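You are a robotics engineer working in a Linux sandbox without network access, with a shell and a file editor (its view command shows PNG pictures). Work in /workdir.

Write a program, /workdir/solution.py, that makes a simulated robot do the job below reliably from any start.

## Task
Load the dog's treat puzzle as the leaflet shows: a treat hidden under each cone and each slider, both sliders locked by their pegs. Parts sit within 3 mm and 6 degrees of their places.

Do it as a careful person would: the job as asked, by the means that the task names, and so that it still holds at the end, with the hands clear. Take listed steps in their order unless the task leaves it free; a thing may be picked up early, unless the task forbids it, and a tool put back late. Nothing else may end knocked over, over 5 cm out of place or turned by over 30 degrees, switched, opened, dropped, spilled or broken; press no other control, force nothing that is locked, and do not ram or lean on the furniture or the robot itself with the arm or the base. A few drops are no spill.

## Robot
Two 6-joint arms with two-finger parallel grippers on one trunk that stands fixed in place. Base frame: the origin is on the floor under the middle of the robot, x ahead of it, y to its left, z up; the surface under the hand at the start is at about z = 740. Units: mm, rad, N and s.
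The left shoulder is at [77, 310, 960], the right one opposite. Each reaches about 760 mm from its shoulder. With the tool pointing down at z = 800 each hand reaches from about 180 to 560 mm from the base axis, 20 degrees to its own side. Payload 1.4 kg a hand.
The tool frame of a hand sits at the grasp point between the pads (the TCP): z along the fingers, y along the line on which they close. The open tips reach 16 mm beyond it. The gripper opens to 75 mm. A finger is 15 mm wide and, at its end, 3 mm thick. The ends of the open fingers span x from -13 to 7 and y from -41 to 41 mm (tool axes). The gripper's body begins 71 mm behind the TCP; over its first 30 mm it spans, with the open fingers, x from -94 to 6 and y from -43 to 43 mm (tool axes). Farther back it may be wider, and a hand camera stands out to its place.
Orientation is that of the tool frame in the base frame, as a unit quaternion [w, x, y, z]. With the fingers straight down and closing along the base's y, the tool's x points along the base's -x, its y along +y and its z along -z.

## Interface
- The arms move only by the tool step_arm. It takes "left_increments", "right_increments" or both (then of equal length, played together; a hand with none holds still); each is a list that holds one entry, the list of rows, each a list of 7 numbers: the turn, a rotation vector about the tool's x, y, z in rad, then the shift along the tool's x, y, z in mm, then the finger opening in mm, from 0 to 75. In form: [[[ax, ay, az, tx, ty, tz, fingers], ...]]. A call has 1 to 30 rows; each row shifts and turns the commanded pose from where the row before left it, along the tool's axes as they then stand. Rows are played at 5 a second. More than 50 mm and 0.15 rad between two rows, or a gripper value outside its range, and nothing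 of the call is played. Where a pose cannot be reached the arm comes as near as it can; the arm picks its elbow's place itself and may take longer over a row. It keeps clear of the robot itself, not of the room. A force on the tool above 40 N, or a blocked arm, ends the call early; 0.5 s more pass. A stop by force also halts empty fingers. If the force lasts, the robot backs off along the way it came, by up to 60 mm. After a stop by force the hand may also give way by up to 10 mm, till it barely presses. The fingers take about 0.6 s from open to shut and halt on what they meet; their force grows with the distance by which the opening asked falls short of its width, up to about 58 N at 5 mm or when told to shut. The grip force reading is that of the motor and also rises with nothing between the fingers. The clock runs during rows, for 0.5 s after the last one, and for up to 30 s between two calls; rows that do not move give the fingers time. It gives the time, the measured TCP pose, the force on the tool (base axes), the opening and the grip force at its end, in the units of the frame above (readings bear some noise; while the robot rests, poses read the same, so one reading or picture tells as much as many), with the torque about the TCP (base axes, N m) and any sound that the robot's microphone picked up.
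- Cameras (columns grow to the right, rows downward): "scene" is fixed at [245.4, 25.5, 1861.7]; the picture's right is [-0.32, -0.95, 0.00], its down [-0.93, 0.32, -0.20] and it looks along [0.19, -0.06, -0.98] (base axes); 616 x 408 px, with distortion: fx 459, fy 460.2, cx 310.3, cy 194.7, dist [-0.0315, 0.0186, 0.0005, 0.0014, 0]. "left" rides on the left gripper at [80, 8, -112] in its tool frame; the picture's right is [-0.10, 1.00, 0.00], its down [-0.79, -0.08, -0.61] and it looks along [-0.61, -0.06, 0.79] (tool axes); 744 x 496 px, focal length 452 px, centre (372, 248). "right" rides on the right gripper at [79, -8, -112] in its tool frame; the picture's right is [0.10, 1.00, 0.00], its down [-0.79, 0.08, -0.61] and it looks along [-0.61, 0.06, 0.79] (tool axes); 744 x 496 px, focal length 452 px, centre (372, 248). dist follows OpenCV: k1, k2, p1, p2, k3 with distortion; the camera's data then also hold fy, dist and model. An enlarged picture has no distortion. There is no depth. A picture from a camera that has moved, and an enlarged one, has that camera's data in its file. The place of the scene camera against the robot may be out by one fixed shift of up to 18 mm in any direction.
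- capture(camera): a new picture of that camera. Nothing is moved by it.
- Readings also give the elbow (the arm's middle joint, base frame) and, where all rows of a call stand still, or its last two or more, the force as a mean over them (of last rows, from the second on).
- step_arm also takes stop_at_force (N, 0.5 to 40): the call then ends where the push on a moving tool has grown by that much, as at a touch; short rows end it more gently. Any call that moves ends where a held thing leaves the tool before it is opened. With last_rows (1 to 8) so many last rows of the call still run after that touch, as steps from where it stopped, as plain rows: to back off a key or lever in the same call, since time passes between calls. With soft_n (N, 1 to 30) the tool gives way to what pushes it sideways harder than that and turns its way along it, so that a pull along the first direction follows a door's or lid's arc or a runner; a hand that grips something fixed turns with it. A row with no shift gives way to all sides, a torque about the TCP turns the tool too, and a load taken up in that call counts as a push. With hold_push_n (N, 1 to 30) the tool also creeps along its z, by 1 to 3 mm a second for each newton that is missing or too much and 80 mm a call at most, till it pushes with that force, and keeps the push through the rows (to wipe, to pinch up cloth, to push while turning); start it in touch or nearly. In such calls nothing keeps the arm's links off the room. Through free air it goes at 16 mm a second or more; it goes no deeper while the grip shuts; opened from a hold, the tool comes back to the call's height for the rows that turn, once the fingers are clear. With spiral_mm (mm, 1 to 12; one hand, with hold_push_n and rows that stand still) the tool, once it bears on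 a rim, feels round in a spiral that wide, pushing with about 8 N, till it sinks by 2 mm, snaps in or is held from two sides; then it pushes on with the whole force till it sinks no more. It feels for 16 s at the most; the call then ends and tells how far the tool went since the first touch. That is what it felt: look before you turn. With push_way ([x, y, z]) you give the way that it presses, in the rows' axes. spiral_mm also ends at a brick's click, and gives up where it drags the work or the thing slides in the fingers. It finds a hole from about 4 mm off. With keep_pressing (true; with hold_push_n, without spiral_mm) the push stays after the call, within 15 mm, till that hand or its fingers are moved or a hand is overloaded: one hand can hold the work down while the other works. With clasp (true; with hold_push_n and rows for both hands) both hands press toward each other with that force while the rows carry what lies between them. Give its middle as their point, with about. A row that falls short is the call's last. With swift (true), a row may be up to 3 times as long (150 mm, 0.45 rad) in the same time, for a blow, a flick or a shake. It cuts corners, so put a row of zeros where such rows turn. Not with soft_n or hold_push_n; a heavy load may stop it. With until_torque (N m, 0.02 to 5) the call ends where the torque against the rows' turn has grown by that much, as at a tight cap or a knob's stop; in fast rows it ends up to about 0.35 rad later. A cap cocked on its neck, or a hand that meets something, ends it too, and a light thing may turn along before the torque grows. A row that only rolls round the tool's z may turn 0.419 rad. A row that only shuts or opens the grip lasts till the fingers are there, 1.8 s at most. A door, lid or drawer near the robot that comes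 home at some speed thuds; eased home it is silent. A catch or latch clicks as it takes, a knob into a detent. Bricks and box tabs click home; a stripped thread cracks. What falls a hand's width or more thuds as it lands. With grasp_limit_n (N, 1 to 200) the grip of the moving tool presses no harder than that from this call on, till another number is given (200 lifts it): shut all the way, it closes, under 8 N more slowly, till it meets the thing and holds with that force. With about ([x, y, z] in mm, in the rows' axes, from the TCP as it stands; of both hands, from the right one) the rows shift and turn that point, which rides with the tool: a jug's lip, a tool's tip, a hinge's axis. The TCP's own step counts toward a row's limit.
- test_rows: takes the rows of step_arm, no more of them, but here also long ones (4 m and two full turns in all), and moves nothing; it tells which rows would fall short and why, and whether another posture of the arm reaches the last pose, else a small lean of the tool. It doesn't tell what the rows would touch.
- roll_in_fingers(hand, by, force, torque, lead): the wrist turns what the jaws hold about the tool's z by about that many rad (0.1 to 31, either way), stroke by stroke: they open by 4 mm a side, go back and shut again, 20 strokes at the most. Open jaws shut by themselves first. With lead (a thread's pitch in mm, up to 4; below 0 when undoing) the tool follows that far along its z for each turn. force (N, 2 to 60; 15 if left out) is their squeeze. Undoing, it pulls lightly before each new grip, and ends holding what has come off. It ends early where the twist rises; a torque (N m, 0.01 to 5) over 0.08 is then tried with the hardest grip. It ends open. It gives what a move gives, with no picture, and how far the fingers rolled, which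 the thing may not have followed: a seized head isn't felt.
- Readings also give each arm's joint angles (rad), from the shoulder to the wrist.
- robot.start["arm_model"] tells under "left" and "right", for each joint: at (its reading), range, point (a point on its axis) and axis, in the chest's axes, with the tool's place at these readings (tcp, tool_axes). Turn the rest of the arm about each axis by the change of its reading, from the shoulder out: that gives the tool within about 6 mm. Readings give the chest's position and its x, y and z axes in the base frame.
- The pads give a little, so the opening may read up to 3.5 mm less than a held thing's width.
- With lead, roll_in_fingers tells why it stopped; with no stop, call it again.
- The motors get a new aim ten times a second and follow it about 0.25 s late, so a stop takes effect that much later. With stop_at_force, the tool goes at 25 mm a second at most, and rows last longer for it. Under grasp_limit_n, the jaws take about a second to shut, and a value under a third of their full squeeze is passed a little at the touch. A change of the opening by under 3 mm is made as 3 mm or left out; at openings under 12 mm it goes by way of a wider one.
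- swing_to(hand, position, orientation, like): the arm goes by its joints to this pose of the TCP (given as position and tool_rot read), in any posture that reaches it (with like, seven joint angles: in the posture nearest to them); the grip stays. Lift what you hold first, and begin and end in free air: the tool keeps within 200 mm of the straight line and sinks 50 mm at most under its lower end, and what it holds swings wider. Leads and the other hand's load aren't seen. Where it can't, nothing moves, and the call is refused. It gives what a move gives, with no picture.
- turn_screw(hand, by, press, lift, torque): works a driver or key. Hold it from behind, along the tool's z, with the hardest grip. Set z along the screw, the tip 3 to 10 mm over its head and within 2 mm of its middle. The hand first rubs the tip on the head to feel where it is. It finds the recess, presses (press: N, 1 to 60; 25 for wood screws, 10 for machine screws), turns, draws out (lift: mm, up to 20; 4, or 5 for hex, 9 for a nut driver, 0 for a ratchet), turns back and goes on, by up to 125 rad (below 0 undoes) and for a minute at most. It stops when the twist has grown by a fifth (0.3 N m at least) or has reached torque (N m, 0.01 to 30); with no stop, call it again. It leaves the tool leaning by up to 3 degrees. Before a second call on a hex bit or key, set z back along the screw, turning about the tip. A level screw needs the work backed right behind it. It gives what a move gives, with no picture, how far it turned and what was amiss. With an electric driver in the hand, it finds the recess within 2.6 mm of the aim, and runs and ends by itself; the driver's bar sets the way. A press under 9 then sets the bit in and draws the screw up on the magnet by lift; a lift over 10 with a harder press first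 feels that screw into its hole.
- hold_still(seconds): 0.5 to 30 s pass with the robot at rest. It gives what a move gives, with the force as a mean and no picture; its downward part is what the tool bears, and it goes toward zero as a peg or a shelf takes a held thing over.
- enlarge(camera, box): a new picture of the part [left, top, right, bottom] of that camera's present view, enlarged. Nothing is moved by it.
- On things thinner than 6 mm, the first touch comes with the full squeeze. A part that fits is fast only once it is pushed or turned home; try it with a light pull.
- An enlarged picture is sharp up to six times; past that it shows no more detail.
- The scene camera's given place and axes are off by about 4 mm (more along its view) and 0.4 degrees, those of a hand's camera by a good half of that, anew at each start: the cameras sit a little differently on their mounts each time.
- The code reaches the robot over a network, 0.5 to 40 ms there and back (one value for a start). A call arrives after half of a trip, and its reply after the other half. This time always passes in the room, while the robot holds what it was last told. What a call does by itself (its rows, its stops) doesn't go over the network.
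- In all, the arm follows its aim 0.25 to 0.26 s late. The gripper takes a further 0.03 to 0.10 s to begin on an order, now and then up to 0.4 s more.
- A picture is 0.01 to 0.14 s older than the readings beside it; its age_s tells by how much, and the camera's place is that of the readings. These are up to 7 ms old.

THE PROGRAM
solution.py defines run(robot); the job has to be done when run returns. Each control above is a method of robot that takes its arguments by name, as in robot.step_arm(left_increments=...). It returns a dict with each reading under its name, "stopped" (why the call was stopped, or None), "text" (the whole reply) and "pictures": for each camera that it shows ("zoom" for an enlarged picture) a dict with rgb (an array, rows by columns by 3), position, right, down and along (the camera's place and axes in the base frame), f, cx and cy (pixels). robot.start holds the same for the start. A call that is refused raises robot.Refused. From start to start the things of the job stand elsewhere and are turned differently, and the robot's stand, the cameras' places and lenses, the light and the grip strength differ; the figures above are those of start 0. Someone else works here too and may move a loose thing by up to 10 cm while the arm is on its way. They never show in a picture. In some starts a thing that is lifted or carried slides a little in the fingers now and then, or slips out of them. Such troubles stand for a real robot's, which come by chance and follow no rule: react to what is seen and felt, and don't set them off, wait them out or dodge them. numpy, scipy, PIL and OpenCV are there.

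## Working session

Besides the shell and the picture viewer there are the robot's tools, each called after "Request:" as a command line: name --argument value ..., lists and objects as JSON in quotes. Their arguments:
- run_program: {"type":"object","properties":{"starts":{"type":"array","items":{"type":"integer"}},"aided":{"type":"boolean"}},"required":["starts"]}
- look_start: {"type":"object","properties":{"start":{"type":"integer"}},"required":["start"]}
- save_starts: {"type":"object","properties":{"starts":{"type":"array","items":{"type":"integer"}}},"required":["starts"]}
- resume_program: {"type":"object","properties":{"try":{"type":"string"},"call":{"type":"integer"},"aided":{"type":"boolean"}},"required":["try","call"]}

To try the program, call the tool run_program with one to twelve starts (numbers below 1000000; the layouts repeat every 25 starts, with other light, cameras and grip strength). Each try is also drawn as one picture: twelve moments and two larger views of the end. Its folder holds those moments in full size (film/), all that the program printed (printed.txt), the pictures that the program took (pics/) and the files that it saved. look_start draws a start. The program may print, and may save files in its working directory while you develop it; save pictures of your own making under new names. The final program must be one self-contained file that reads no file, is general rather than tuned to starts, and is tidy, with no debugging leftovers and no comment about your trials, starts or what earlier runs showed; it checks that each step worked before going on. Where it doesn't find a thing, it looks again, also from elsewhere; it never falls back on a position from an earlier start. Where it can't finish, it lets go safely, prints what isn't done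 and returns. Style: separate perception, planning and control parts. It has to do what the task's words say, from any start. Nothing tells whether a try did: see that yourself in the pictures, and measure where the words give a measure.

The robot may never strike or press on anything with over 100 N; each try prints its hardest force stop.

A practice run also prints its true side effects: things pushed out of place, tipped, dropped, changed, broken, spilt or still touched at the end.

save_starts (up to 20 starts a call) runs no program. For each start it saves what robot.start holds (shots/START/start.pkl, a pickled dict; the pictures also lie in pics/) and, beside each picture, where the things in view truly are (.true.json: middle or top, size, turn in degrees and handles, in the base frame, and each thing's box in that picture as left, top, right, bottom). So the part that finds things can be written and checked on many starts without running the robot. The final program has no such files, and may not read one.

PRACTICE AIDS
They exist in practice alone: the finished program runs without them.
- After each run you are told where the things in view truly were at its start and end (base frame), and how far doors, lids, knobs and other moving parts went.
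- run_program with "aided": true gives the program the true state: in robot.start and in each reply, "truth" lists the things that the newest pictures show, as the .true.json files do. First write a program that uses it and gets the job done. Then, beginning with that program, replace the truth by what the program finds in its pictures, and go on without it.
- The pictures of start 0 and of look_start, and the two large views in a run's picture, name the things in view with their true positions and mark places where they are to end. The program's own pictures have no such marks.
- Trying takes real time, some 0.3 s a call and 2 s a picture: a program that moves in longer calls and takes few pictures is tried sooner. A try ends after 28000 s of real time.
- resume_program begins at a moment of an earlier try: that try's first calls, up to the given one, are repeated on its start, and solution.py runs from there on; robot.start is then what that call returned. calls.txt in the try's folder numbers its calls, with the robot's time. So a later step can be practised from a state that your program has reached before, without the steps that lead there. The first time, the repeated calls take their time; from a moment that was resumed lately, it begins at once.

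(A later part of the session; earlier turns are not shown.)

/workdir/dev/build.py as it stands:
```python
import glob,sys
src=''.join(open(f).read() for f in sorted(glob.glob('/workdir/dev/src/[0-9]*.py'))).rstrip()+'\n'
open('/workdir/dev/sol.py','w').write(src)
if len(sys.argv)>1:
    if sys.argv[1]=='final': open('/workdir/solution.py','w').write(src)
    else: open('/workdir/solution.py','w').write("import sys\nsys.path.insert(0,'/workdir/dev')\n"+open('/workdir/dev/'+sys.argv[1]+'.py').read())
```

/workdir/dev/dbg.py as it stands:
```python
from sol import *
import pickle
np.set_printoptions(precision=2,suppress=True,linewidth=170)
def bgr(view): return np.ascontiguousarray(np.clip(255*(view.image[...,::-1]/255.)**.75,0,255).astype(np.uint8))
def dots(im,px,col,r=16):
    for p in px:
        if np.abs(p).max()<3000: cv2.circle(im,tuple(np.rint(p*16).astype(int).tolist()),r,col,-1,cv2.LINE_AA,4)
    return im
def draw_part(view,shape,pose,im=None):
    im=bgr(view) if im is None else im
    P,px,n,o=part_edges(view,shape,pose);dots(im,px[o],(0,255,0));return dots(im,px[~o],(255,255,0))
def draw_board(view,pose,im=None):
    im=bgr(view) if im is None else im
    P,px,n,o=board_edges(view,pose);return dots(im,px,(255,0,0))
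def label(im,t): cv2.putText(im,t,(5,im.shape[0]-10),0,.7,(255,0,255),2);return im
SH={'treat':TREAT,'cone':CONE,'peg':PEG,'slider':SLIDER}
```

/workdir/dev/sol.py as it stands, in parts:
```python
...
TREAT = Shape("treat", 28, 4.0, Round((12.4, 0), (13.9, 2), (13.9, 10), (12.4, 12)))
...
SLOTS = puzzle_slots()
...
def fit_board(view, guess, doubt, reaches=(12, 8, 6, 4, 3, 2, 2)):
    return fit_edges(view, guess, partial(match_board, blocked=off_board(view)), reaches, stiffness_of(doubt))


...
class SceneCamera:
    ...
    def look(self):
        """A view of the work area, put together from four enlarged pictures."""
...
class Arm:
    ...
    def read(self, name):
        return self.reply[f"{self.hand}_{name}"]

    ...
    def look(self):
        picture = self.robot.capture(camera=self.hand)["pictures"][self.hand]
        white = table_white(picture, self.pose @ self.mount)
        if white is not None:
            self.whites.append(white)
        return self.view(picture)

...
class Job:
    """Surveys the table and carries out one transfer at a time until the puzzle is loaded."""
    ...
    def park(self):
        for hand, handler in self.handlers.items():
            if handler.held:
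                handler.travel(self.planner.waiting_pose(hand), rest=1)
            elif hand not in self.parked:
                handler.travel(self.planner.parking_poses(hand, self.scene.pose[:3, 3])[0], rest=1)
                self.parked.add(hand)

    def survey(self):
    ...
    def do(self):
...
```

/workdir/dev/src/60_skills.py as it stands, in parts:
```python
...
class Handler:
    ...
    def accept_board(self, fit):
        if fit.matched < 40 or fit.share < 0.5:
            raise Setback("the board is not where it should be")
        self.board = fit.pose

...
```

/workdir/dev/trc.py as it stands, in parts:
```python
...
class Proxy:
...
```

```bash
cd /workdir/dev; cat src/35_calibration.py src/40_planning.py
```

```text
# ---------------------------------------------------------------- perception: where the hands truly are

class Calibration:
    """Maps joint readings to true tool poses in the scene camera's frame, learnt from what the hand cameras see."""
    ARM_DOUBT = np.concatenate([np.radians([1.2, 2, 2, 3, 1.5, 3]), np.radians([0.7] * 6), [2.0] * 3])
    DOUBT = np.concatenate([ARM_DOUBT, ARM_DOUBT, [9.0, 9.0, 2.0]])

    def __init__(self):
        self.errors = np.zeros(len(self.DOUBT))
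        self.sightings = {hand: [] for hand in SIDE}

    def _errors_of(self, hand, errors):
        own = errors[:15] if hand == "left" else errors[15:30]
        return own[:6], own[6:12], own[12:], errors[30:]

    def true_pose(self, hand, q, errors=None):
        offsets, sag, reach, frame = self._errors_of(hand, self.errors if errors is None else errors)
        pose = tool_pose(hand, q + offsets)
        pose[..., :3, 3] = (tool_pose(hand, q + offsets + sag) @ moved(*reach))[..., :3, 3] + frame
        return pose

    def true_joints(self, hand, pose):
        return joint_angles(hand, moved(*-self.errors[30:]) @ pose)

    def read_joints(self, hand, pose):
        """The joint readings at which the tool truly has this pose."""
        offsets = self._errors_of(hand, self.errors)[0]
        aim = pose.copy()
        for _ in range(3):
            q = self.true_joints(hand, aim) - offsets
            aim[..., :3, 3] += pose[..., :3, 3] - self.true_pose(hand, q)[..., :3, 3]
        return q

    def learn(self, hand, q, seen, known, doubt):
        """Takes in points, as the hand saw them under the present mapping and as the scene camera knows them."""
        in_tool = apply(inverse(self.true_pose(hand, q)), seen)
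        self.sightings[hand] += [np.concatenate([q, a, b, doubt]) for a, b in zip(in_tool, known)]
        tables = {name: np.array(rows) for name, rows in self.sightings.items() if rows}

        def misfit(scaled):
            gaps = [(apply(self.true_pose(name, rows[:, :6], scaled * self.DOUBT), rows[:, None, 6:9])[:, 0]
                     - rows[:, 9:12]) / rows[:, 12:] for name, rows in tables.items()]
            gaps = np.vstack(gaps).ravel()
            return np.concatenate([gaps / (1 + (gaps / 3) ** 2) ** 0.25, scaled])

        self.errors = least_squares(misfit, self.errors / self.DOUBT, max_nfev=15).x * self.DOUBT


# ---------------------------------------------------------------- planning

TILTS, AZIMUTHS = np.radians(np.arange(-35, 61, 5)), np.radians(np.arange(0, 360, 10))
GRIP_POINT = np.array([-1.5, 0.0, 7.0])
EASY_ROOM = np.array([0.5, 0.5, 0.85, 0.6, 0.7, 0.6])
LEAST_ROOM = np.array([0.1, 0.1, 0.24, 0.14, 0.12, 0.06])
PICK_SLACK, RELEASE_SLACK = 20.0, 5.0
LOOK_BACK = 40.0
DETOUR_COST = 1.2


class World:
    """What stands where."""

    def __init__(self):
        self.board = self.leaflet = None
        self.loose, self.filled = [], set()

    def vacant(self, shape):
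        return [slot for slot in SLOTS if slot.shape is shape and slot not in self.filled]

    def parts(self):
        return self.loose + [Thing(slot.shape, self.board @ slot.home) for slot in self.filled]

    def clearance(self, points, without=None, board=True):
        """For each set of points, the least distance from the things on the table and from the robot's platform."""
        solids = [(PLATFORM, np.eye(4))] + [(thing.shape, thing.pose) for thing in self.parts() if thing is not without]
        solids += [(solid, pose) for solid, pose in ((BOARD.block, self.board if board else None), (LEAFLET, self.leaflet))
                   if pose is not None]
        distance = np.full(points.shape[:-1], 60.0)
        for solid, pose in solids:
            corners = apply(pose, np.vstack(solid.pieces))
            near = np.all((points > corners.min(0) - 60) & (points < corners.max(0) + 60), -1)
            distance[near] = np.minimum(distance[near], solid.distance(apply(inverse(pose), points[near])))
        return distance.min(-1)


@dataclass
class Transfer:
    """One pick and place; the part goes into the slot, or with no slot onto the table at the spot."""
    cost: float
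    hand: str
    thing: Thing
    grip: np.ndarray
    slot: Slot = None
    spot: np.ndarray = None


def straight(start, goal, count=12):
    change = change_between(start, goal)
    return np.array([nudged(start, change * share) for share in np.linspace(0, 1, count)])


def upright_grips(shape):
    """Tool poses in the part's frame, by tilt and azimuth."""
    tilt = TILTS[:, None]
    height = shape.tip_height + 9 * np.cos(tilt) + np.where(tilt > 0, 7, -5) * np.sin(tilt)
    return moved(0, 0, height) @ pointing(AZIMUTHS, tilt) @ moved(*-GRIP_POINT)


def spins(shape):
    """The turns about its own axis that leave a part looking the same."""
    return np.array([0, np.pi]) if shape is SLIDER else AZIMUTHS


def over_spins(shape, costs):
    """For each grip, the least cost over the turns that leave the part looking the same."""
    steps = np.rint(spins(shape) / AZIMUTHS[1]).astype(int)
    return np.min([np.roll(costs, step, -1) for step in steps], 0)


def release_lift(tools):
    """How far above these poses, given in the board's frame, the opened fingers have to stay."""
    opening = TREAT.width + RELEASE_SLACK
    points = apply(tools, finger_points(opening, (0, 2, 4, 6, 8, 10, 12, 15, 19, 25, 35)))
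    return np.maximum((BOARD.surface(points, 1.2) + 1.2 - points[..., 2]).max(-1), 0)


class Planner:
    """Chooses parts, hands, grips and paths."""

    def __init__(self, world, calibration):
        self.world, self.calibration = world, calibration

    def strain(self, hand, tools):
        """Grows as the joints near their limits or the elbow straightens; infinite beyond reach."""
        rooms = [np.minimum(q - JOINT_LOW, JOINT_HIGH - q)
                 for q in (self.calibration.read_joints(hand, tools), self.calibration.true_joints(hand, tools))]
        room = np.minimum(*rooms)
        return np.where(np.all(room > LEAST_ROOM, -1), 4 * np.sum(np.maximum(1 - room / EASY_ROOM, 0) ** 2, -1), np.inf)

    def effort(self, hand, tools, opening, without=None, at_board=False):
        """The cost of working at these tool poses: joint strain, tilt, and nearness to other things."""
        cost = self.strain(hand, tools) + 0.3 * self.strain(hand, raised(tools, 35))
        usable = np.isfinite(cost)
        tools = tools[usable]
        body, tips = apply(tools, body_points(hand, opening)), apply(tools, tip_points(opening))
        room = np.min([self.world.clearance(body, without), body[..., 2].min(-1) - TABLE,
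                       self.world.clearance(tips, without, board=not at_board)], 0)
        tilt = np.arctan2(-tools[:, 2, 0], -tools[:, 2, 2])
        cost[usable] += np.where(room > 3, 2 * np.maximum(1 - room / 20, 0) ** 2, np.inf) + 0.6 * (tilt - 0.25) ** 2
        return cost

    def pick_costs(self, hand, thing, grips):
        return self.effort(hand, thing.pose @ grips, thing.shape.width + PICK_SLACK, without=thing)

    def slot_costs(self, hand, slot, grips):
        opening = slot.shape.width + 2 * RELEASE_SLACK
        if slot.shape is TREAT:
            lift = release_lift(slot.home @ grips)
            return 0.06 * lift + self.effort(hand, self.world.board @ raised(slot.home @ grips, lift), opening, None, True)
        places = (slot.entry, slot.home) if slot.shape is SLIDER else (slot.home,)
        return np.max([self.effort(hand, self.world.board @ place @ grips, opening, None, True) for place in places], 0)

    def free_spots(self, count, without=None):
        """Places on the table with room around them, the best first."""
        spots = grid(np.arange(270, 520, 30), np.arange(-330, 200, 30), [TABLE + 5])
        room = np.minimum(self.world.clearance(spots[:, None] + circle(45, 0, 8), without), 45)
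        reach = np.max([length(spots[:, :2] - shoulder(hand)[:2]) for hand in SIDE], 0)
        merit, chosen = np.where(room > 8, room - np.maximum(reach - 420, 0) / 4, -np.inf), []
        while len(chosen) < count and np.isfinite(merit.max()):
            chosen.append(spots[merit.argmax()])
            merit[length(spots - chosen[-1]) < 80] = -np.inf
        return [on_table(x, y, 0) for x, y, _ in chosen]

    def next_transfer(self, shape):
        """The first move of the cheapest way to bring loose parts of this shape into their slots."""
        things = [thing for thing in self.world.loose if thing.shape is shape]
        slots = self.world.vacant(shape)
        grips, spots = upright_grips(shape), self.free_spots(3)
        picks = {(hand, thing): self.pick_costs(hand, thing, grips) for hand in SIDE for thing in things}
        ends = {(hand, slot): over_spins(shape, self.slot_costs(hand, slot, grips)) for hand in SIDE for slot in slots}
        stops = [{hand: self.pick_costs(hand, Thing(shape, spot), grips) for hand in SIDE} for spot in spots]
        options = {}
        for thing, slot in itertools.product(things, slots):
            ways = [self._cheapest(picks[hand, thing] + ends[hand, slot], hand, thing, grips, slot=slot) for hand in SIDE]
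            for (spot, stop), step in itertools.product(zip(spots, stops), range(18 if shape is SLIDER else 1)):
                stop = {hand: np.roll(costs, -step, -1) for hand, costs in stop.items()}
                onward = DETOUR_COST + min((stop[hand] + ends[hand, slot]).min() for hand in SIDE)
                ways += [self._cheapest(picks[hand, thing] + over_spins(shape, stop[hand]) + onward, hand, thing, grips,
                                        spot=spot @ turned(Z, AZIMUTHS[step])) for hand in SIDE]
            options[thing, slot] = min(ways, key=lambda way: way.cost)
        if not options:
            return None
        costs = np.array([[min(options[thing, slot].cost, 100) for slot in slots] for thing in things])
        best = min((options[things[i], slots[j]] for i, j in zip(*linear_sum_assignment(costs))), key=lambda way: way.cost)
        return best if np.isfinite(best.cost) else None

    @staticmethod
    def _cheapest(costs, hand, thing, grips, **target):
        index = np.unravel_index(costs.argmin(), costs.shape)
        return Transfer(costs[index], hand, thing, grips[index], **target)

    def best_spin(self, costs, shape):
        if not np.isfinite(costs.min()):
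            raise Setback(f"the {shape.name} cannot be put there as it is held")
        return turned(Z, spins(shape)[costs.argmin()])

    def route(self, hand, start, goal, points):
        """Joint readings from one tool pose up, across and down to another, clear of everything."""
        to_joints = partial(self.calibration.read_joints, hand)
        best = (-np.inf, None)
        for lift, swing in itertools.product((0, 20, 40, 65, 95, 130), (False, True)):
            height = min(start[2, 3], goal[2, 3]) + lift
            tops = [raised(pose, max(height - pose[2, 3], 0)) for pose in (start, goal)]
            across = np.linspace(*to_joints(np.array(tops)), 30) if swing else to_joints(straight(*tops, 30))
            room = np.minimum(across - JOINT_LOW, JOINT_HIGH - across)
            if np.all(room > 0.9 * np.minimum(EASY_ROOM / 2, np.minimum(room[0], room[-1]))) and np.all(room > LEAST_ROOM / 2):
                gap = self.world.clearance(apply(self.calibration.true_pose(hand, across), points)).min()
                if gap > best[0] + 2:
                    best = gap, np.vstack([to_joints(straight(start, tops[0])), across, to_joints(straight(tops[1], goal))])
                if gap > 18:
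                    break
        if best[0] < 4:
            raise Setback("no clear way for the hand")
        return best[1]

    def onward(self, hand, held):
        """The best slot or, failing that, spot on the table for a part that is already in the fingers."""
        grips = turned(Z, spins(held.shape)) @ inverse(held.pose)
        ways = [Transfer(self.slot_costs(hand, slot, grips).min(), hand, held, None, slot=slot)
                for slot in self.world.vacant(held.shape)]
        ways += [Transfer(DETOUR_COST + 1 + self.pick_costs(hand, Thing(held.shape, spot), grips).min(), hand, held, None,
                          spot=spot) for spot in self.free_spots(8)]
        return min(ways, key=lambda way: way.cost)

    def parking_poses(self, hand, eye):
        """Poses at the robot's side, those first in which the arm hides least of the work area from the eye."""
        def hiding(swing):
            pose = moved(*shoulder(hand)[:2], 1000) @ turned(Z, swing) @ moved(250, 0, 0) @ pointing(0, 0)
            *_, elbow, wrist, tool = link_poses(hand, joint_angles(hand, pose))
            points = np.vstack([along(elbow[:3, 3], wrist[:3, 3], 30), apply(tool, body_points(hand, WIDE_OPEN))])
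            shadow = eye + (points - eye) * ((TABLE - eye[2]) / (points[:, 2:] - eye[2]))
            return in_work_area(shadow - (30, 0, 0)).mean() + 0.02 * abs(swing), pose

        return [pose for _, pose in sorted(map(hiding, SIDE[hand] * np.radians([30, 60, 90])), key=lambda pair: pair[0])]

    @staticmethod
    def waiting_pose(hand):
        """A pose low over the table and out of the way, for a hand that holds a part."""
        return moved(390, 300 * SIDE[hand], TABLE + 110) @ pointing(0, 0.3)

    def board_views(self, hand):
        """Three differing tool poses from which a hand's camera sees the board."""
        offset = self.world.board[:2, 3] - shoulder(hand)[:2]
        frame = moved(*shoulder(hand)[:2], TABLE) @ turned(Z, np.arctan2(offset[1], offset[0]))
        return [frame @ moved(min(length(offset) - back, 420 + 180 * tilt), side, height) @ pointing(yaw, tilt)
                for back, side, height, yaw, tilt in ((130, 0, 150, 0, 0), (140, 50, 125, -0.3, 0.2), (110, -50, 110, 0.3, 0.4))]
```

```bash
cd /workdir/dev; cat src/50_arm.py src/60_skills.py
```

```text
# ---------------------------------------------------------------- control: one arm

class Arm:
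    """Moves one arm to true poses and looks through its camera."""

    def __init__(self, robot, hand, calibration):
        self.robot, self.hand, self.calibration = robot, hand, calibration
        self.reply = robot.start
        self.command = self.reading
        self.opening = WIDE_OPEN
        self.picture = robot.start["pictures"][hand]
        self.mount = inverse(self.reading) @ camera_pose(self.picture)
        self.whites = []

    def read(self, name):
        return self.reply[f"{self.hand}_{name}"]

    @property
    def reading(self):
        pose = moved(*self.read("position"))
        pose[:3, :3] = Rotation.from_quat(np.roll(self.read("tool_rot"), -1)).as_matrix()
        return pose

    @property
    def joints(self):
        return joint_angles(self.hand, self.reading)

    @property
    def pose(self):
        return self.calibration.true_pose(self.hand, self.joints)

    def play(self, commands, **options):
        """Plays one row for each commanded pose; tells whether all of them ran."""
        for first in range(0, len(commands), 30):
            rows = []
            for command in commands[first:first + 30]:
                step = inverse(self.command) @ command
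                row = [*Rotation.from_matrix(step[:3, :3]).as_rotvec(), *step[:3, 3], self.opening]
                rows.append([float(value) for value in row])
                self.command = command
            self.reply = self.robot.step_arm(**{f"{self.hand}_increments": [rows]}, **options)
            if self.reply["stopped"]:
                self.command = self.reading
                return False
        return True

    def resync(self):
        """In free air: takes up half of the drift between the supposed command and the reading."""
        self.command = nudged(self.command, change_between(self.command, self.reading) / 2)

    def wait(self, rows=2, **options):
        return self.play([self.command] * rows, **options)

    def set_opening(self, opening, **options):
        self.opening = float(opening)
        return self.wait(3, **options)

    def follow(self, path, stride=25.0, rest=0, **options):
        """Goes along a path of joint readings, more slowly where the elbow is nearly straight."""
        poses = tool_pose(self.hand, path)
        stretch = 1 / np.sin(np.maximum(path[:, 2] - ELBOW_KINK, 0.1) / 2)
        turns = Rotation.from_matrix(np.swapaxes(poses[1:, :3, :3], 1, 2) @ poses[:-1, :3, :3]).magnitude()
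        effort = np.max([length(np.diff(poses[:, :3, 3], axis=0)) / stride, turns / 0.09,
                         np.abs(np.diff(path, axis=0)).max(1) / 0.11, np.abs(np.diff(stretch)) / 0.15], 0)
        effort = np.concatenate([[0], np.cumsum(effort + 1e-9)])
        count = int(effort[-1]) + 1
        marks = np.append(np.arange(0.5, count), [count] * (1 + rest)) * effort[-1] / count
        rows = np.stack([np.interp(marks, effort, column) for column in path.T], 1)
        return self.play(list(tool_pose(self.hand, rows)), **options)

    def move(self, goal, stride=10.0, rest=1, **options):
        """Goes straight to a true pose."""
        return self.follow(self.calibration.read_joints(self.hand, straight(self.pose, goal)), stride, rest, **options)

    def view(self, picture):
        pose = self.pose @ self.mount
        view = View(picture, pose, np.median(self.whites, 0) if self.whites else np.ones(3))
        fingers = [np.vstack([finger_corners(self.read("width"), side, depth) for depth in (0, 70)]) for side in (1, -1)]
        body = grid([-94, 8], [-70, 70], [-52, -70])
        view.covered = grown(view.silhouette(fingers + [body], self.pose), int(view.focal / 110))
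        return view

    def look(self):
        picture = self.robot.capture(camera=self.hand)["pictures"][self.hand]
        white = table_white(picture, self.pose @ self.mount)
        if white is not None:
            self.whites.append(white)
        return self.view(picture)

    def look_closely(self, points):
        """An enlarged view that holds these points."""
        lens = Lens(self.picture, self.pose @ self.mount)
        return self.view(enlarged(self.robot, self.hand, lens, points))


# ---------------------------------------------------------------- control: picking and placing

GENTLE, FIRM = 3, 20
SEARCH = [(0, 0), (0, 0), (0, 1), (0, -1), (1, 0), (-1, 0), (0, 2), (0, -2)]


class Handler:
    """Picks parts up and puts them down with one arm.

    `held` is the part in the fingers, in the tool frame, and `board` the board's pose as this hand last saw it.
    """

    def __init__(self, arm, world, planner):
        self.arm, self.hand, self.world, self.planner = arm, arm.hand, world, planner
        self.held = self.board = None

    def travel(self, goal, rest=4):
        arm = self.arm
        points = [body_points(self.hand, arm.read("width")), tip_points(arm.read("width"))]
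        if self.held:
            points.append(apply(self.held.pose, self.held.shape.corners[::3]))
        if not arm.follow(self.planner.route(self.hand, arm.pose, goal, np.vstack(points)), rest=rest):
            raise Setback(f"the {self.hand} arm was stopped: {arm.reply['stopped']}")
        arm.resync()

    def measure(self, shape, guess, doubt):
        """A part's pose from an enlarged picture; the doubts are along the hand's forward, sideways and upward axes."""
        view = self.arm.look_closely(apply(guess, shape.corners * 1.2 - (0, 0, 0.1 * shape.height)))
        view.board = self.board
        fit = fit_part(view, shape, guess, stiffness_of(doubt, bearing(self.arm.pose)))
        if fit.matched < 12 or fit.share < 0.3:
            raise Setback(f"the {shape.name} is not where it should be")
        return fit.pose

    def find_board(self):
        view = self.arm.look()
        self.accept_board(fit_board(view, search_board(view, self.world.board), [0.04] * 3 + [15] * 3))

    def track_board(self):
        self.accept_board(fit_board(self.arm.look(), self.board, [0.006] * 3 + [1.5] * 3, (8, 6, 4, 3, 2, 2)))

    def accept_board(self, fit):
        if fit.matched < 40 or fit.share < 0.5:
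            raise Setback("the board is not where it should be")
        self.board = fit.pose

    def learn_from_board(self):
        self.arm.calibration.learn(self.hand, self.arm.joints, apply(self.board, BOARD.outline),
                                   apply(self.world.board, BOARD.outline), [2, 2, 0.7])

    def pick(self, thing, grip):
        arm, shape = self.arm, thing.shape
        self.board = None
        arm.opening = shape.width + PICK_SLACK
        self.travel(raised(thing.pose @ grip @ moved(0, 0, -LOOK_BACK), 12), rest=8)
        pose, share = slide_onto(arm.look(), shape, thing.pose, 22)
        if share < 0.5:
            raise Setback(f"the {shape.name} is not where it should be")
        pose = self.measure(shape, pose, [0.015, 0.015, 0.1, 6, 6, 4])
        arm.move(pose @ grip @ moved(0, 0, -LOOK_BACK / 2), rest=4)
        arm.resync()
        pose = self.measure(shape, pose, [0.01, 0.01, 0.05, 3, 3, 3])
        for _ in range(3):
            arm.move(pose @ grip, stride=5, rest=2)
            pose = self.measure(shape, pose, [0.01, 0.01, 0.05, 2, 2, 2])
            if length((pose @ grip - arm.pose)[:3, 3]) < 1.6:
                break
        self.close_on(shape, pose, GENTLE if shape is TREAT else FIRM)
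        self.world.loose.remove(thing)
        arm.move(raised(arm.pose, 25), stride=6, rest=1)
        self.check_held(sideways=1.5)

    def close_on(self, shape, pose, force):
        self.arm.set_opening(0, grasp_limit_n=force)
        self.held = Thing(shape, inverse(self.arm.pose) @ pose)
        self.held.pose[1, 3] = 0
        self.check_width()

    def check_width(self):
        shape = self.held.shape
        if not -4.5 < self.arm.read("width") - shape.width < 2.5:
            self.held = None
            raise Setback(f"the {shape.name} is not in the fingers")

    def check_held(self, sideways=0.3):
        self.check_width()
        tool = self.arm.pose
        self.held.pose = inverse(tool) @ self.measure(self.held.shape, tool @ self.held.pose,
                                                      [0.015, 0.03, 0.05, 2, sideways, 2])

    def tool_for(self, place, height=0.0):
        """The tool pose that brings the held part this high over a place on the board."""
        return self.board @ raised(place, height) @ inverse(self.held.pose)

    def miss(self, place):
        """How far the held part is from a place, along the board's axes."""
        return (inverse(self.board) @ self.arm.pose @ self.held.pose - place)[:3, 3]

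    def align(self, place, tolerance):
        """Servos the held part to a place above the board."""
        for _ in range(6):
            self.arm.move(self.tool_for(place), stride=5, rest=2)
            self.arm.resync()
            self.track_board()
            self.check_held()
            if np.all(np.abs(self.miss(place)) < tolerance):
                break

    def place(self, slot):
        shape = slot.shape
        grips = turned(Z, spins(shape)) @ inverse(self.held.pose)
        spin = self.planner.best_spin(self.planner.slot_costs(self.hand, slot, grips), shape)
        entry, home = slot.entry @ spin, slot.home @ spin
        self.board = self.world.board
        self.travel(self.tool_for(entry, 85 - entry[2, 3]), rest=6)
        self.find_board()
        self.check_held()
        self.align(raised(entry, BOARD.TOP + 7 - entry[2, 3]), (2, 2, 3))
        if shape is TREAT:
            self.align(raised(home, release_lift(home @ inverse(self.held.pose))), (0.9, 0.9, 1.5))
        else:
            self.insert(entry, slot.rim - entry[2, 3])
        if shape is SLIDER:
            self.slide(entry, home)
        self.release()
        self.world.filled.add(slot)
        self.track_board()
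        self.measure(shape, self.board @ home, [0.05, 0.05, 0.05, 2, 2, 2])

    def insert(self, place, depth):
        """Lowers the held part past the rim, which is this far above its place; where it catches, it tries again."""
        tolerance = (1.5, 0.5, 1.5) if self.held.shape is SLIDER else (0.7, 0.7, 1.5)
        for offset in SEARCH:
            aim = moved(*offset, 0) @ place
            self.align(raised(aim, depth + 2.5), tolerance)
            for height in (depth - 4.5, -1.0):
                self.arm.move(self.tool_for(aim, height), stride=1.5, rest=1)
                if self.miss(place)[2] > height + 2.7:
                    break
            else:
                self.track_board()
                self.check_held()
                if self.miss(place)[2] < 2.0:
                    return
        raise Setback(f"the {self.held.shape.name} does not go in")

    def slide(self, entry, home):
        """Lets the slider settle, takes it lightly again and slides it under the lips to the channel's end."""
        arm = self.arm
        pose = arm.pose @ self.held.pose
        arm.set_opening(SLIDER.width + 6)
        self.close_on(SLIDER, pose, GENTLE)
        self.check_held()
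        inward = unit((home - entry)[:3, 3])
        for _ in range(8):
            left = -self.miss(home) @ inward
            if left < 1.0:
                return
            arm.move(self.tool_for(moved(*-inward * max(left - 22, -1.5)) @ home, -1.5), stride=3, rest=1)
            self.track_board()
            self.check_held()
        raise Setback("the slider does not slide home")

    def release(self):
        arm, shape = self.arm, self.held.shape
        arm.set_opening(shape.width + (1 if shape is TREAT else 2) * RELEASE_SLACK)
        self.held = None
        arm.move(raised(arm.pose, 28), stride=5, rest=1)

    def set_down(self, spot):
        arm, shape = self.arm, self.held.shape
        grips = turned(Z, spins(shape)) @ inverse(self.held.pose)
        spot = spot @ self.planner.best_spin(self.planner.pick_costs(self.hand, Thing(shape, spot), grips), shape)
        self.board = None
        self.travel(raised(spot, 25) @ inverse(self.held.pose))
        self.check_held()
        arm.move(raised(spot, -1) @ inverse(self.held.pose), stride=3, rest=2)
        self.release()
        self.world.loose.append(Thing(shape, spot))
```

```bash
cd /workdir/dev; cat src/70_job.py trc.py; cat e2.py 2>/dev/null; ls src
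```

```text
# ---------------------------------------------------------------- control: the job

class Job:
    """Surveys the table and carries out one transfer at a time until the puzzle is loaded."""

    def __init__(self, robot):
        self.scene, self.world, self.calibration = SceneCamera(robot), World(), Calibration()
        self.planner = Planner(self.world, self.calibration)
        self.handlers = {hand: Handler(Arm(robot, hand, self.calibration), self.world, self.planner) for hand in SIDE}
        self.parked = set()

    def park(self):
        for hand, handler in self.handlers.items():
            if handler.held:
                handler.travel(self.planner.waiting_pose(hand), rest=1)
            elif hand not in self.parked:
                handler.travel(self.planner.parking_poses(hand, self.scene.pose[:3, 3])[0], rest=1)
                self.parked.add(hand)

    def survey(self):
        world, view = self.world, self.scene.look()
        for hand, handler in self.handlers.items():
            view.covered |= view.silhouette(arm_pieces(hand, self.calibration.true_joints(hand, handler.arm.pose)), np.eye(4))
        leaflet = find_leaflet(view)
        world.leaflet = world.leaflet if leaflet is None else leaflet
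        if world.leaflet is not None:
            view.covered |= view.silhouette(LEAFLET.pieces, world.leaflet)
        fit = find_board(view, [0.005, 0.005, 0.1, 15, 15, 12 if world.board is None else 0.1])
        if fit is None:
            raise Setback("the board is not to be seen")
        if world.board is None:
            view.pose = self.scene.pose = raised(self.scene.pose, TABLE - fit.pose[2, 3])
        world.board = on_table(*fit.pose[:2, 3], heading(fit.pose))
        hidden = [thing for thing in world.loose if view.lookup(view.covered, view.pixels(thing.pose[:3, 3]), True)]
        for slot in world.filled:
            view.covered |= grown(view.silhouette(slot.shape.pieces, world.board @ slot.home), 2)
        seen = [thing for shape in SHAPES for thing in find_things(view, shape, world.board)]
        world.loose = seen + [thing for thing in hidden
                              if all(length((thing.pose - other.pose)[:2, 3]) > 20 for other in seen)]

    def calibrate(self, hand):
        handler = self.handlers[hand]
        arm = handler.arm
        self.parked.discard(hand)
        handler.travel(moved(340, 250 * SIDE[hand], 900) @ pointing(-0.2 * SIDE[hand], 0))
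        arm.look()
        shift = fingertip_shift(arm.look_closely(apply(arm.pose, tip_points(WIDE_OPEN + 10))), arm.pose, arm.read("width"))
        if shift is not None:
            arm.mount = moved(*shift) @ arm.mount
        for pose in self.planner.board_views(hand):
            handler.travel(pose, rest=6)
            handler.find_board()
            handler.learn_from_board()

    def step(self):
        self.park()
        self.survey()
        for hand in SIDE:
            if not self.calibration.sightings[hand]:
                return self.calibrate(hand)
        handler = next((handler for handler in self.handlers.values() if handler.held), None)
        if handler:
            transfer = self.planner.onward(handler.hand, handler.held)
        else:
            shape = next(shape for shape in SHAPES if self.world.vacant(shape))
            transfer = self.planner.next_transfer(shape)
            if transfer is None:
                raise Setback(f"no {shape.name} is within reach")
            handler = self.handlers[transfer.hand]
            self.parked.discard(transfer.hand)
            handler.pick(transfer.thing, transfer.grip)
        if transfer.slot:
            handler.place(transfer.slot)
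        else:
            handler.set_down(transfer.spot)

    def do(self):
        setbacks = 0
        while len(self.world.filled) < len(SLOTS) and setbacks < 4:
            try:
                self.step()
            except Setback as setback:
                print(setback)
                setbacks += 1
        self.park()


def run(robot):
    Job(robot).do()
"""debug monkeypatches"""
from dbg import *
import sol,time,os
LOG=open('log.txt','w',buffering=1);N=[0];TR=[None];REC={}
D=np.array([57.3,57.3,57.3,1,1,1])
def log(*a): print(f'[{N[0]}]',*a,file=LOG)
class Proxy:
    def __init__(s,r): s.r=r;s.start=r.start;s.Refused=r.Refused
    def __getattr__(s,name):
        f=getattr(s.r,name)
        def g(**k):
            r=f(**k);N[0]+=1
            if 'truth' in r: TR[0]=r['truth']
            if name=='step_arm':
                h='left' if 'left_increments' in k else 'right';rows=k[h+'_increments'][0]
                o={a:b for a,b in k.items() if 'incr' not in a}
                s.last=f"  step {h[0]} n={len(rows)} t={r['time_s']:.0f} {o or ''} F={np.array(r[h+'_contact_force'])} w={r[h+'_width']} g={r[h+'_grasp_force']}"+(f" STOP {r['stopped']}" if r['stopped'] else '')
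                extra=[l for l in r['text'].split('\n') if not l.startswith(('left','right','time_s','chest'))]
                if extra: s.last+=' | '+' / '.join(extra)[:300]
            return r
        return g
def wrap(obj,name,after=None,before=None):
    f=getattr(obj,name)
    def g(*a,**k):
        if before: before(*a,**k)
        r=f(*a,**k)
        if after: after(r,*a,**k)
        return r
    setattr(obj,name,g)
os.makedirs('d',exist_ok=True)
def sv(name,im): cv2.imwrite(f'd/{N[0]:04d}_{name}.jpg',im,[1,88])
def rec(kind,view,**k):
    pickle.dump(dict(kind=kind,n=N[0],pic=view.pic,pose=view.pose,white=view.white,covered=np.packbits(view.covered),board=view.board,**k),open(f'd/{N[0]:04d}_{kind}.pkl','wb'))
def a_view(r,self,picture,pose,white): self.pic={k:picture[k] for k in ('f','cx','cy')};self.pic['png']=cv2.imencode('.png',picture['rgb'])[1];self.white=white
wrap(View,'__init__',a_view)
wrap(Arm,'play',lambda r,s,*a,**k:log(s.robot.last,'lag',(s.reading-s.command)[:3,3],'q',np.degrees(s.joints).round()))
def a_part(f,view,shape,guess,doubt,*a,**k):
    log(f' fit {shape.name} {f.matched}/{f.expected}',change_between(guess,f.pose)*D,'at',f.pose[:3,3]);sv(shape.name,label(draw_part(view,shape,f.pose),str(N[0])));rec('part',view,shape=shape.name,guess=guess,doubt=doubt,fit=f.pose)
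wrap(sol,'fit_part',a_part)
def a_board(f,view,guess,doubt,*a,**k):
    if view.size[0]>800: return
    log(f' fit board {f.matched}/{f.expected}',change_between(guess,f.pose)*D,'sd',np.sqrt(np.diag(f.spread))*D);sv('board',label(draw_board(view,f.pose),str(N[0])));rec('board',view,guess=guess,doubt=doubt,fit=f.pose)
wrap(sol,'fit_board',a_board)
wrap(sol,'slide_onto',lambda r,v,sh,g,*a:log(' slide',(r[0]-g)[:3,3],round(r[1],2)))
wrap(sol,'fingertip_shift',lambda r,v,tool,o:(log(' tips',r),sv('tips',bgr(v)),rec('tips',v,tool=tool,opening=o)))
def tilt(g): return int(round(np.degrees(np.arctan2(-g[2,0],-g[2,2]))))
wrap(Planner,'next_transfer',lambda t,s,*a,**k:log('TRANSFER',t and (t.hand,t.thing.shape.name,t.thing.pose[:3,3],'tilt',tilt(t.grip),t.slot and t.slot.name,round(t.cost,2))))
def a_held(r,s,*a,**k):
    if s.held is None: return
    h=s.held.pose;p=s.arm.pose@h;o=''
    if s.board is not None: b=inverse(s.board)@p;o=f'on board {b[:3,3]} axis {b[:2,2]*57.3} yaw {np.degrees(heading(b)):.1f}'
    log('  held',h[:3,3],'ax',h[:3,2],o)
wrap(Handler,'check_held',a_held)
def truth_on_board():
    T=TR[0] or [];b=[t for t in T if 'board' in t['name']]
    if not b: return
    B=on_table(*b[0]['centre'][:2],np.radians(b[0]['yaw']));o=[]
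    for t in T:
        p=apply(inverse(B),[t['centre']])[0]
        if t is not b[0] and abs(p[0])<170 and abs(p[1])<110: o.append(f"{t['name'].split()[-1]} {p.round(1)} t{t['tilt']}")
    log('  TRUTH board',b[0]['centre'],b[0]['yaw'],'; '.join(o))
def a_survey(r,s,*a,**k):
    w=s.world;log('SURVEY board',w.board[:2,3],np.degrees(heading(w.board)).round(1),[(t.shape.name[0],*t.pose[:2,3].round().astype(int).tolist()) for t in w.loose],'filled',len(w.filled));truth_on_board()
wrap(Job,'survey',a_survey)
wrap(SceneCamera,'look',lambda v,s:(sv('scene',bgr(v)),rec('scene',v)))
for n in ('pick','place','set_down','release','align','insert','slide'): wrap(Handler,n,before=lambda s,*a,n=n,**k:log(n.upper()))
_init=Setback.__init__
def _sb(s,*a): log('SETBACK',*a);_init(s,*a)
Setback.__init__=_sb
def ready(job,hands):
    for h in hands:
        for k in range(3):
            job.park();job.survey()
            try: job.calibrate(h);break
            except Setback: pass

def a_meas(p,s,shape,*a,**k):
    if s.board is not None and s.held is None: b=inverse(s.board)@p;log(f'  free {shape.name} on board {b[:3,3]} axis {b[:2,2]*57.3} yaw {np.degrees(heading(b)):.1f}')
wrap(Handler,'measure',a_meas)

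JOB=[None]
wrap(Job,'__init__',lambda r,s,*a:JOB.__setitem__(0,s))
class Pk(pickle.Pickler):
    def persistent_id(s,o):
        if isinstance(o,Proxy): return ('robot',0)
        if isinstance(o,Slot): return ('slot',o.name)
        if isinstance(o,Shape): return ('shape',o.name)
        if isinstance(o,np.ndarray) and o.ndim==3 and o.dtype==np.uint8: return ('img',o.shape)
def snap(tag,*extra):
    os.makedirs('state',exist_ok=True);Pk(open(f'state/{N[0]:04d}_{tag}.pkl','wb')).dump((JOB[0],extra))
def restore(robot,path):
    class U(pickle.Unpickler):
        def persistent_load(s,p): return robot if p[0]=='robot' else np.zeros(p[1],np.uint8) if p[0]=='img' else SH[p[1]] if p[0]=='shape' else [x for x in SLOTS if x.name==p[1]][0]
    job,extra=U(open(path,'rb')).load();JOB[0]=job;N[0]=int(os.path.basename(path)[:4]);return job,extra
wrap(Job,'step',before=lambda s:snap('step'))
wrap(Handler,'place',before=lambda s,slot:snap('place',s,slot),after=lambda r,s,slot:snap('placed',s,slot))
from trc import *
def run(robot):
    sol.run(Proxy(robot))
00_head.py
10_geometry.py
20_models.py
30_perception.py
32_scene.py
35_calibration.py
40_planning.py
50_arm.py
60_skills.py
70_job.py
```

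View /workdir/start0/pics/000_scene.png

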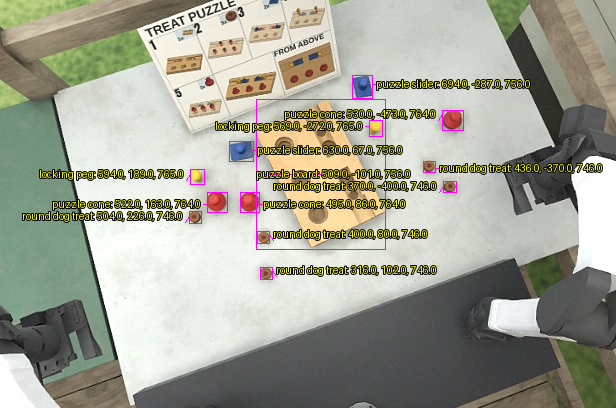

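```bash
cd /workdir; ls runs runs/01[5-9]*; cat dev/dbg.py dev/e3.py dev/e5.py; ls shots | head -50
```

```text
runs:
002_start0
003_start0
004_start0
005_start2
006_start1
006_start5
006_start9
007_start9
008_start9
009_start25
009_start30
010_start25
011_start0
012_start0
013_start0
014_start0
015_start0
016_start0
017_start0
018_start0
019_start0

runs/015_start0:
calls.txt
d
film
film.png
log.txt
pics
printed.txt
solution.py

runs/016_start0:
calls.txt
d
film
film.png
log.txt
pics
printed.txt
solution.py

runs/017_start0:
calls.txt
d
film
film.png
log.txt
pics
printed.txt
solution.py

runs/018_start0:
calls.txt
d
film
film.png
log.txt
pics
printed.txt
solution.py

runs/019_start0:
calls.txt
d
film
film.png
log.txt
pics
printed.txt
solution.py
state
from sol import *
import pickle
np.set_printoptions(precision=2,suppress=True,linewidth=170)
def bgr(view): return np.ascontiguousarray(np.clip(255*(view.image[...,::-1]/255.)**.75,0,255).astype(np.uint8))
def dots(im,px,col,r=16):
    for p in px:
        if np.abs(p).max()<3000: cv2.circle(im,tuple(np.rint(p*16).astype(int).tolist()),r,col,-1,cv2.LINE_AA,4)
    return im
def draw_part(view,shape,pose,im=None):
    im=bgr(view) if im is None else im
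    P,px,n,o=part_edges(view,shape,pose);dots(im,px[o],(0,255,0));return dots(im,px[~o],(255,255,0))
def draw_board(view,pose,im=None):
    im=bgr(view) if im is None else im
    P,px,n,o=board_edges(view,pose);return dots(im,px,(255,0,0))
def label(im,t): cv2.putText(im,t,(5,im.shape[0]-10),0,.7,(255,0,255),2);return im
SH={'treat':TREAT,'cone':CONE,'peg':PEG,'slider':SLIDER}
from trc import *
def run(robot):
    robot=Proxy(robot);job=Job(robot)
    job.park();job.survey();job.calibrate('right')
    H=job.handlers['right'];a=H.arm;out={}
    def rd(): return np.r_[a.reply['time_s'],a.command[:3,3],a.reading[:3,3],joint_angles('right',a.command),np.delete(a.read('joint angles'),2),a.read('contact_force')]
    for name,pose in (('A',moved(480,-200,860)@pointing(.2,.2)),('B',moved(620,-150,860)@pointing(.2,.8))):
        H.travel(pose);c0=a.command;R=out[name]={}
        R['hold']=[]
        for k in range(10): a.wait(1);R['hold'].append(rd())
        for key,n,path in (('down1',1,[(0,0,-z) for z in range(1,13)]),('up1',1,[(0,0,-z) for z in range(11,-1,-1)]),('down3',3,[(0,0,-z) for z in range(3,19,3)]+[(0,0,0)]),
                         ('x',2,[(x,0,0) for x in (1,2,3,2,1,0,-1,0,.5,1,0)]),('y',2,[(0,x,0) for x in (1,2,3,2,1,0,-1,0,.5,1,0)])):
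            R[key]=[]
            for p in path:
                g=moved(*p)@c0;a.play(list(straight(a.command,g,n+1)[1:]));R[key].append(rd())
        R['rep']=[]
        for k in range(6):
            a.play(list(straight(a.command,raised(c0,6),3)[1:]));a.play(list(straight(a.command,c0,7)[1:]));R['rep'].append(rd())
    pickle.dump(out,open('out.pkl','wb'))
    th=min((t for t in job.world.loose if t.shape is TREAT),key=lambda t:length(t.pose[:2,3]-(440,-350)))
    grips=upright_grips(TREAT);c=job.planner.pick_costs('right',th,grips);i=list(np.degrees(TILTS).round()).index(15);grip=grips[i,c[i].argmin()]
    H.pick(th,grip);pose=None
    for rep in range(4):
      for var in ('33','30','soft33','soft30','45','ramp'):
        if pose is not None:
            a.move(pose@grip,stride=5,rest=2);a.set_opening(0,grasp_limit_n=6);H.held=Thing(TREAT,inverse(a.pose)@pose);H.held.pose[1,3]=0
        base=(pose if pose is not None else th.pose).copy()
        a.move(raised(base,11)@inverse(H.held.pose),stride=5,rest=3);H.check_held();p0=a.pose@H.held.pose
        if var.startswith('soft'): a.set_opening(0,grasp_limit_n=1)
        w0=a.read('width')
        if var=='ramp':
            rows=[[0,0,0,0,0,0,float(w)] for w in np.linspace(24,32,12)];a.reply=robot.step_arm(right_increments=[rows]);a.opening=32.
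        else: a.set_opening(float(var[-2:]))
        w1=a.read('width');a.set_opening(45);g=p0.copy();g[2,3]=base[2,3]
        pose=H.measure(TREAT,g,[.01,.01,.05,3,3,1]);pose[:3,:3]=th.pose[:3,:3];d=(pose-p0)[:3,3]
        y=a.pose[:3,1];x=np.cross(y,UP);print(var,w0,w1,np.array([d@x,d@y,d[2]]).round(1))
from trc import *
class Done(Exception): pass
def exp(_,H,slot):
    a=H.arm
    a.set_opening(0,grasp_limit_n=20)
    yaw=bearing(a.pose);F=turned(Z,yaw)[:3,:3]
    def see(g):
        H.track_board();p=H.measure(TREAT,H.board@moved(*g[:2],8.3),[.01,.01,.01,2,2,.3]);return (inverse(H.board)@p)[:3,3]
    p=see(slot.home[:3,3]);rng=np.random.default_rng(0)
    for tl in (.2,.45):
      for press in (2,4):
        for d in ((1,0),(-1,0),(0,1),(0,-1)):
          try:
            R=F.T@H.board[:3,:3]
            def tool(q,z): return moved(*apply(H.board,[(q[0],q[1],20.3+z)])[0])@pointing(yaw,tl)@moved(-5.5,0,-TIP)
            q=p-R.T@np.r_[d,0]*3
            a.move(tool(q,5),stride=5,rest=2);a.resync();H.track_board();p0=p
            def tip(): return F.T@(apply(a.pose,[(5.5,0,TIP)])[0]-apply(H.board,[(p0[0],p0[1],20.3)])[0])
            a.move(tool(q,-press),stride=1.5,rest=1);t0=tip();o=[]
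            for k in range(4):
                cm=a.command;a.play(list(straight(cm,moved(*F@np.r_[d,0]*2.5)@cm,4)[1:]));p=see(p);o.append(f'{(tip()-t0)[:2].round(1)}>{(R@(p-p0))[:2].round(1)}')
                if (R@(p-p0))[:2]@d>2.5: break
            cm=a.command;a.play(list(straight(cm,raised(a.reading,8),6)[1:]));p=see(p)
            print(tl,press,d,'z',t0[2].round(1),*o,'end',(R@(p-p0))[:2].round(1),'off',(R@(p-slot.home[:3,3]))[:2].round(1))
          except Setback as e: print(tl,press,e)
    a.move(raised(a.pose,60));raise Done
wrap(Handler,'place',exp)
def run(robot):
    try: sol.run(Proxy(robot))
    except Done: pass
0
1
10
11
2
3
4
5
6
7
8
9
```

```bash
cd /workdir/dev; python3 - <<'E'
import re
p='src/60_skills.py';s=open(p).read()
s=s.replace('''        self.accept_board(fit_board(self.arm.look(), self.board, [0.006] * 3 + [1.5] * 3, (8, 6, 4, 3, 2, 2)))
''','''        view = self.arm.look()
        fit = fit_board(view, self.board, [0.006] * 3 + [1.5] * 3, (8, 6, 4, 3, 2, 2))
        if fit.share < 0.8:
            wider = fit_board(view, self.board, [0.015] * 3 + [4] * 3, (24, 18, 12, 8, 6, 4, 3, 2, 2))
            fit = max(fit, wider, key=lambda fit: fit.matched)
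        self.accept_board(fit)
''')
open(p,'w').write(s)
E
cat > e6.py <<'E'
from trc import *
def run(robot):
    job=Job(Proxy(robot));job.world.filled={s for s in SLOTS if s.shape is TREAT}
    job.do()
E
python3 build.py e6
```

```text
(no output)
```

Request:
run_program --starts '[0]' --aided true

```text
start 0: the program crashed; ended at 0 s after 0 calls; force stops 0; side effects: none; picture: runs/020_start0/film.png
truly, at the start (base frame, mm): puzzle board middle [509.0, -101.0, 756.0], turned -173.0 degrees; round dog treat middle [400.0, 80.0, 746.0], turned 7.0 degrees; round dog treat middle [316.0, 102.0, 746.0], turned 156.0 degrees; round dog treat middle [504.0, 226.0, 746.0], turned 102.0 degrees; round dog treat middle [436.0, -370.0, 746.0], turned 73.0 degrees; round dog treat middle [370.0, -400.0, 746.0], turned 121.0 degrees; puzzle cone middle [495.0, 86.0, 764.0], turned 66.0 degrees; puzzle cone middle [522.0, 163.0, 764.0], turned -75.0 degrees; puzzle cone middle [530.0, -473.0, 764.0], turned 51.0 degrees; puzzle slider middle [630.0, 67.0, 756.0], turned -99.0 degrees; locking peg middle [594.0, 189.0, 765.0], turned -15.0 degrees; puzzle slider middle [694.0, -287.0, 756.0], turned -8.0 degrees; locking peg middle [569.0, -272.0, 765.0], turned -97.0 degrees
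truly, at the end (base frame, mm): puzzle board middle [509.0, -101.0, 756.0], turned -173.0 degrees; round dog treat middle [400.0, 80.0, 746.0], turned 7.0 degrees; round dog treat middle [316.0, 102.0, 746.0], turned 156.0 degrees; round dog treat middle [504.0, 226.0, 746.0], turned 102.0 degrees; round dog treat middle [436.0, -370.0, 746.0], turned 73.0 degrees; round dog treat middle [370.0, -400.0, 746.0], turned 121.0 degrees; puzzle cone middle [495.0, 86.0, 764.0], turned 66.0 degrees; puzzle cone middle [522.0, 163.0, 764.0], turned -75.0 degrees; puzzle cone middle [530.0, -473.0, 764.0], turned 51.0 degrees; puzzle slider middle [630.0, 67.0, 756.0], turned -99.0 degrees; locking peg middle [594.0, 189.0, 765.0], turned -15.0 degrees; puzzle slider middle [694.0, -287.0, 756.0], turned -8.0 degrees; locking peg middle [569.0, -272.0, 765.0], turned -97.0 degrees
Traceback (most recent call last):
  File "solution.py", line 6, in run
    job.do()
    ~~~~~~^^
  File "/workdir/dev/sol.py", line 1473, in do
    self.step()
    ~~~~~~~~~^^
  File "/workdir/dev/trc.py", line 26, in g
    r=f(*a,**k)
  File "/workdir/dev/sol.py", line 1448, in step
    self.park()
    ~~~~~~~~~^^
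  File "/workdir/dev/sol.py", line 1409, in park
    handler.travel(self.planner.parking_poses(hand, self.scene.pose[:3, 3])[0], rest=1)
    ~~~~~~~~~~~~~~^^^^^^^^^^^^^^^^^^^^^^^^^^^^^^^^^^^^^^^^^^^^^^^^^^^^^^^^^^^^^^^^^^^^^
  File "/workdir/dev/sol.py", line 1228, in travel
    if not arm.follow(self.planner.route(self.hand, arm.pose, goal, np.vstack(points)), rest=rest):
                      ~~~~~~~~~~~~~~~~~~^^^^^^^^^^^^^^^^^^^^^^^^^^^^^^^^^^^^^^^^^^^^^^
  File "/workdir/dev/sol.py", line 1070, in route
    gap = self.world.clearance(apply(self.calibration.true_pose(hand, across), points)).min()
          ~~~~~~~~~~~~~~~~~~~~^^^^^^^^^^^^^^^^^^^^^^^^^^^^^^^^^^^^^^^^^^^^^^^^^^^^^^^^^
  File "/workdir/dev/sol.py", line 928, in clearance
    solids = [(PLATFORM, np.eye(4))] + [(thing.shape, thing.pose) for thing in self.parts() if thing is not without]
                                                                               ~~~~~~~~~~^^
  File "/workdir/dev/sol.py", line 924, in parts
    return self.loose + [Thing(slot.shape, self.board @ slot.home) for slot in self.filled]
                                           ~~~~~~~~~~~^~~~~~~~~~~
ValueError: matmul: Input operand 0 does not have enough dimensions (has 0, gufunc core with signature (n?,k),(k,m?)->(n?,m?) requires 1)
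```

```bash
cd /workdir/dev; cat > e6.py <<'E'
from trc import *
def run(robot):
    job=Job(Proxy(robot));job.park();job.survey();job.world.filled={s for s in SLOTS if s.shape is TREAT}
    job.do()
E
python3 build.py e6
```

```text
(no output)
```

Request:
run_program --starts '[0]' --aided true

```text
start 0: the program ran to its end; ended at 434 s after 388 calls; force stops 0; side effects: none; picture: runs/021_start0/film.png
truly, at the start (base frame, mm): puzzle board middle [509.0, -101.0, 756.0], turned -173.0 degrees; round dog treat middle [400.0, 80.0, 746.0], turned 7.0 degrees; round dog treat middle [316.0, 102.0, 746.0], turned 156.0 degrees; round dog treat middle [504.0, 226.0, 746.0], turned 102.0 degrees; round dog treat middle [436.0, -370.0, 746.0], turned 73.0 degrees; round dog treat middle [370.0, -400.0, 746.0], turned 121.0 degrees; puzzle cone middle [495.0, 86.0, 764.0], turned 66.0 degrees; puzzle cone middle [522.0, 163.0, 764.0], turned -75.0 degrees; puzzle cone middle [530.0, -473.0, 764.0], turned 51.0 degrees; puzzle slider middle [630.0, 67.0, 756.0], turned -99.0 degrees; locking peg middle [594.0, 189.0, 765.0], turned -15.0 degrees; puzzle slider middle [694.0, -287.0, 756.0], turned -8.0 degrees; locking peg middle [569.0, -272.0, 765.0], turned -97.0 degrees
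truly, at the end (base frame, mm): puzzle board middle [509.0, -101.0, 756.0], turned -173.0 degrees; round dog treat middle [400.0, 80.0, 746.0], turned 7.0 degrees; round dog treat middle [316.0, 102.0, 746.0], turned 156.0 degrees; round dog treat middle [504.0, 226.0, 746.0], turned 102.0 degrees; round dog treat middle [436.0, -370.0, 746.0], turned 73.0 degrees; round dog treat middle [370.0, -400.0, 746.0], turned 121.0 degrees; puzzle cone middle [597.0, -41.0, 786.0], turned 62.0 degrees; puzzle cone middle [408.0, -64.0, 786.0], turned -117.0 degrees; puzzle cone middle [503.0, -52.0, 786.0], turned 48.0 degrees; puzzle slider middle [467.0, -158.0, 778.0], turned -173.0 degrees; locking peg middle [426.0, -162.0, 773.0], turned -37.0 degrees; puzzle slider middle [564.0, -145.0, 778.0], turned 6.0 degrees; locking peg middle [604.0, -140.0, 773.0], turned -90.0 degrees
```

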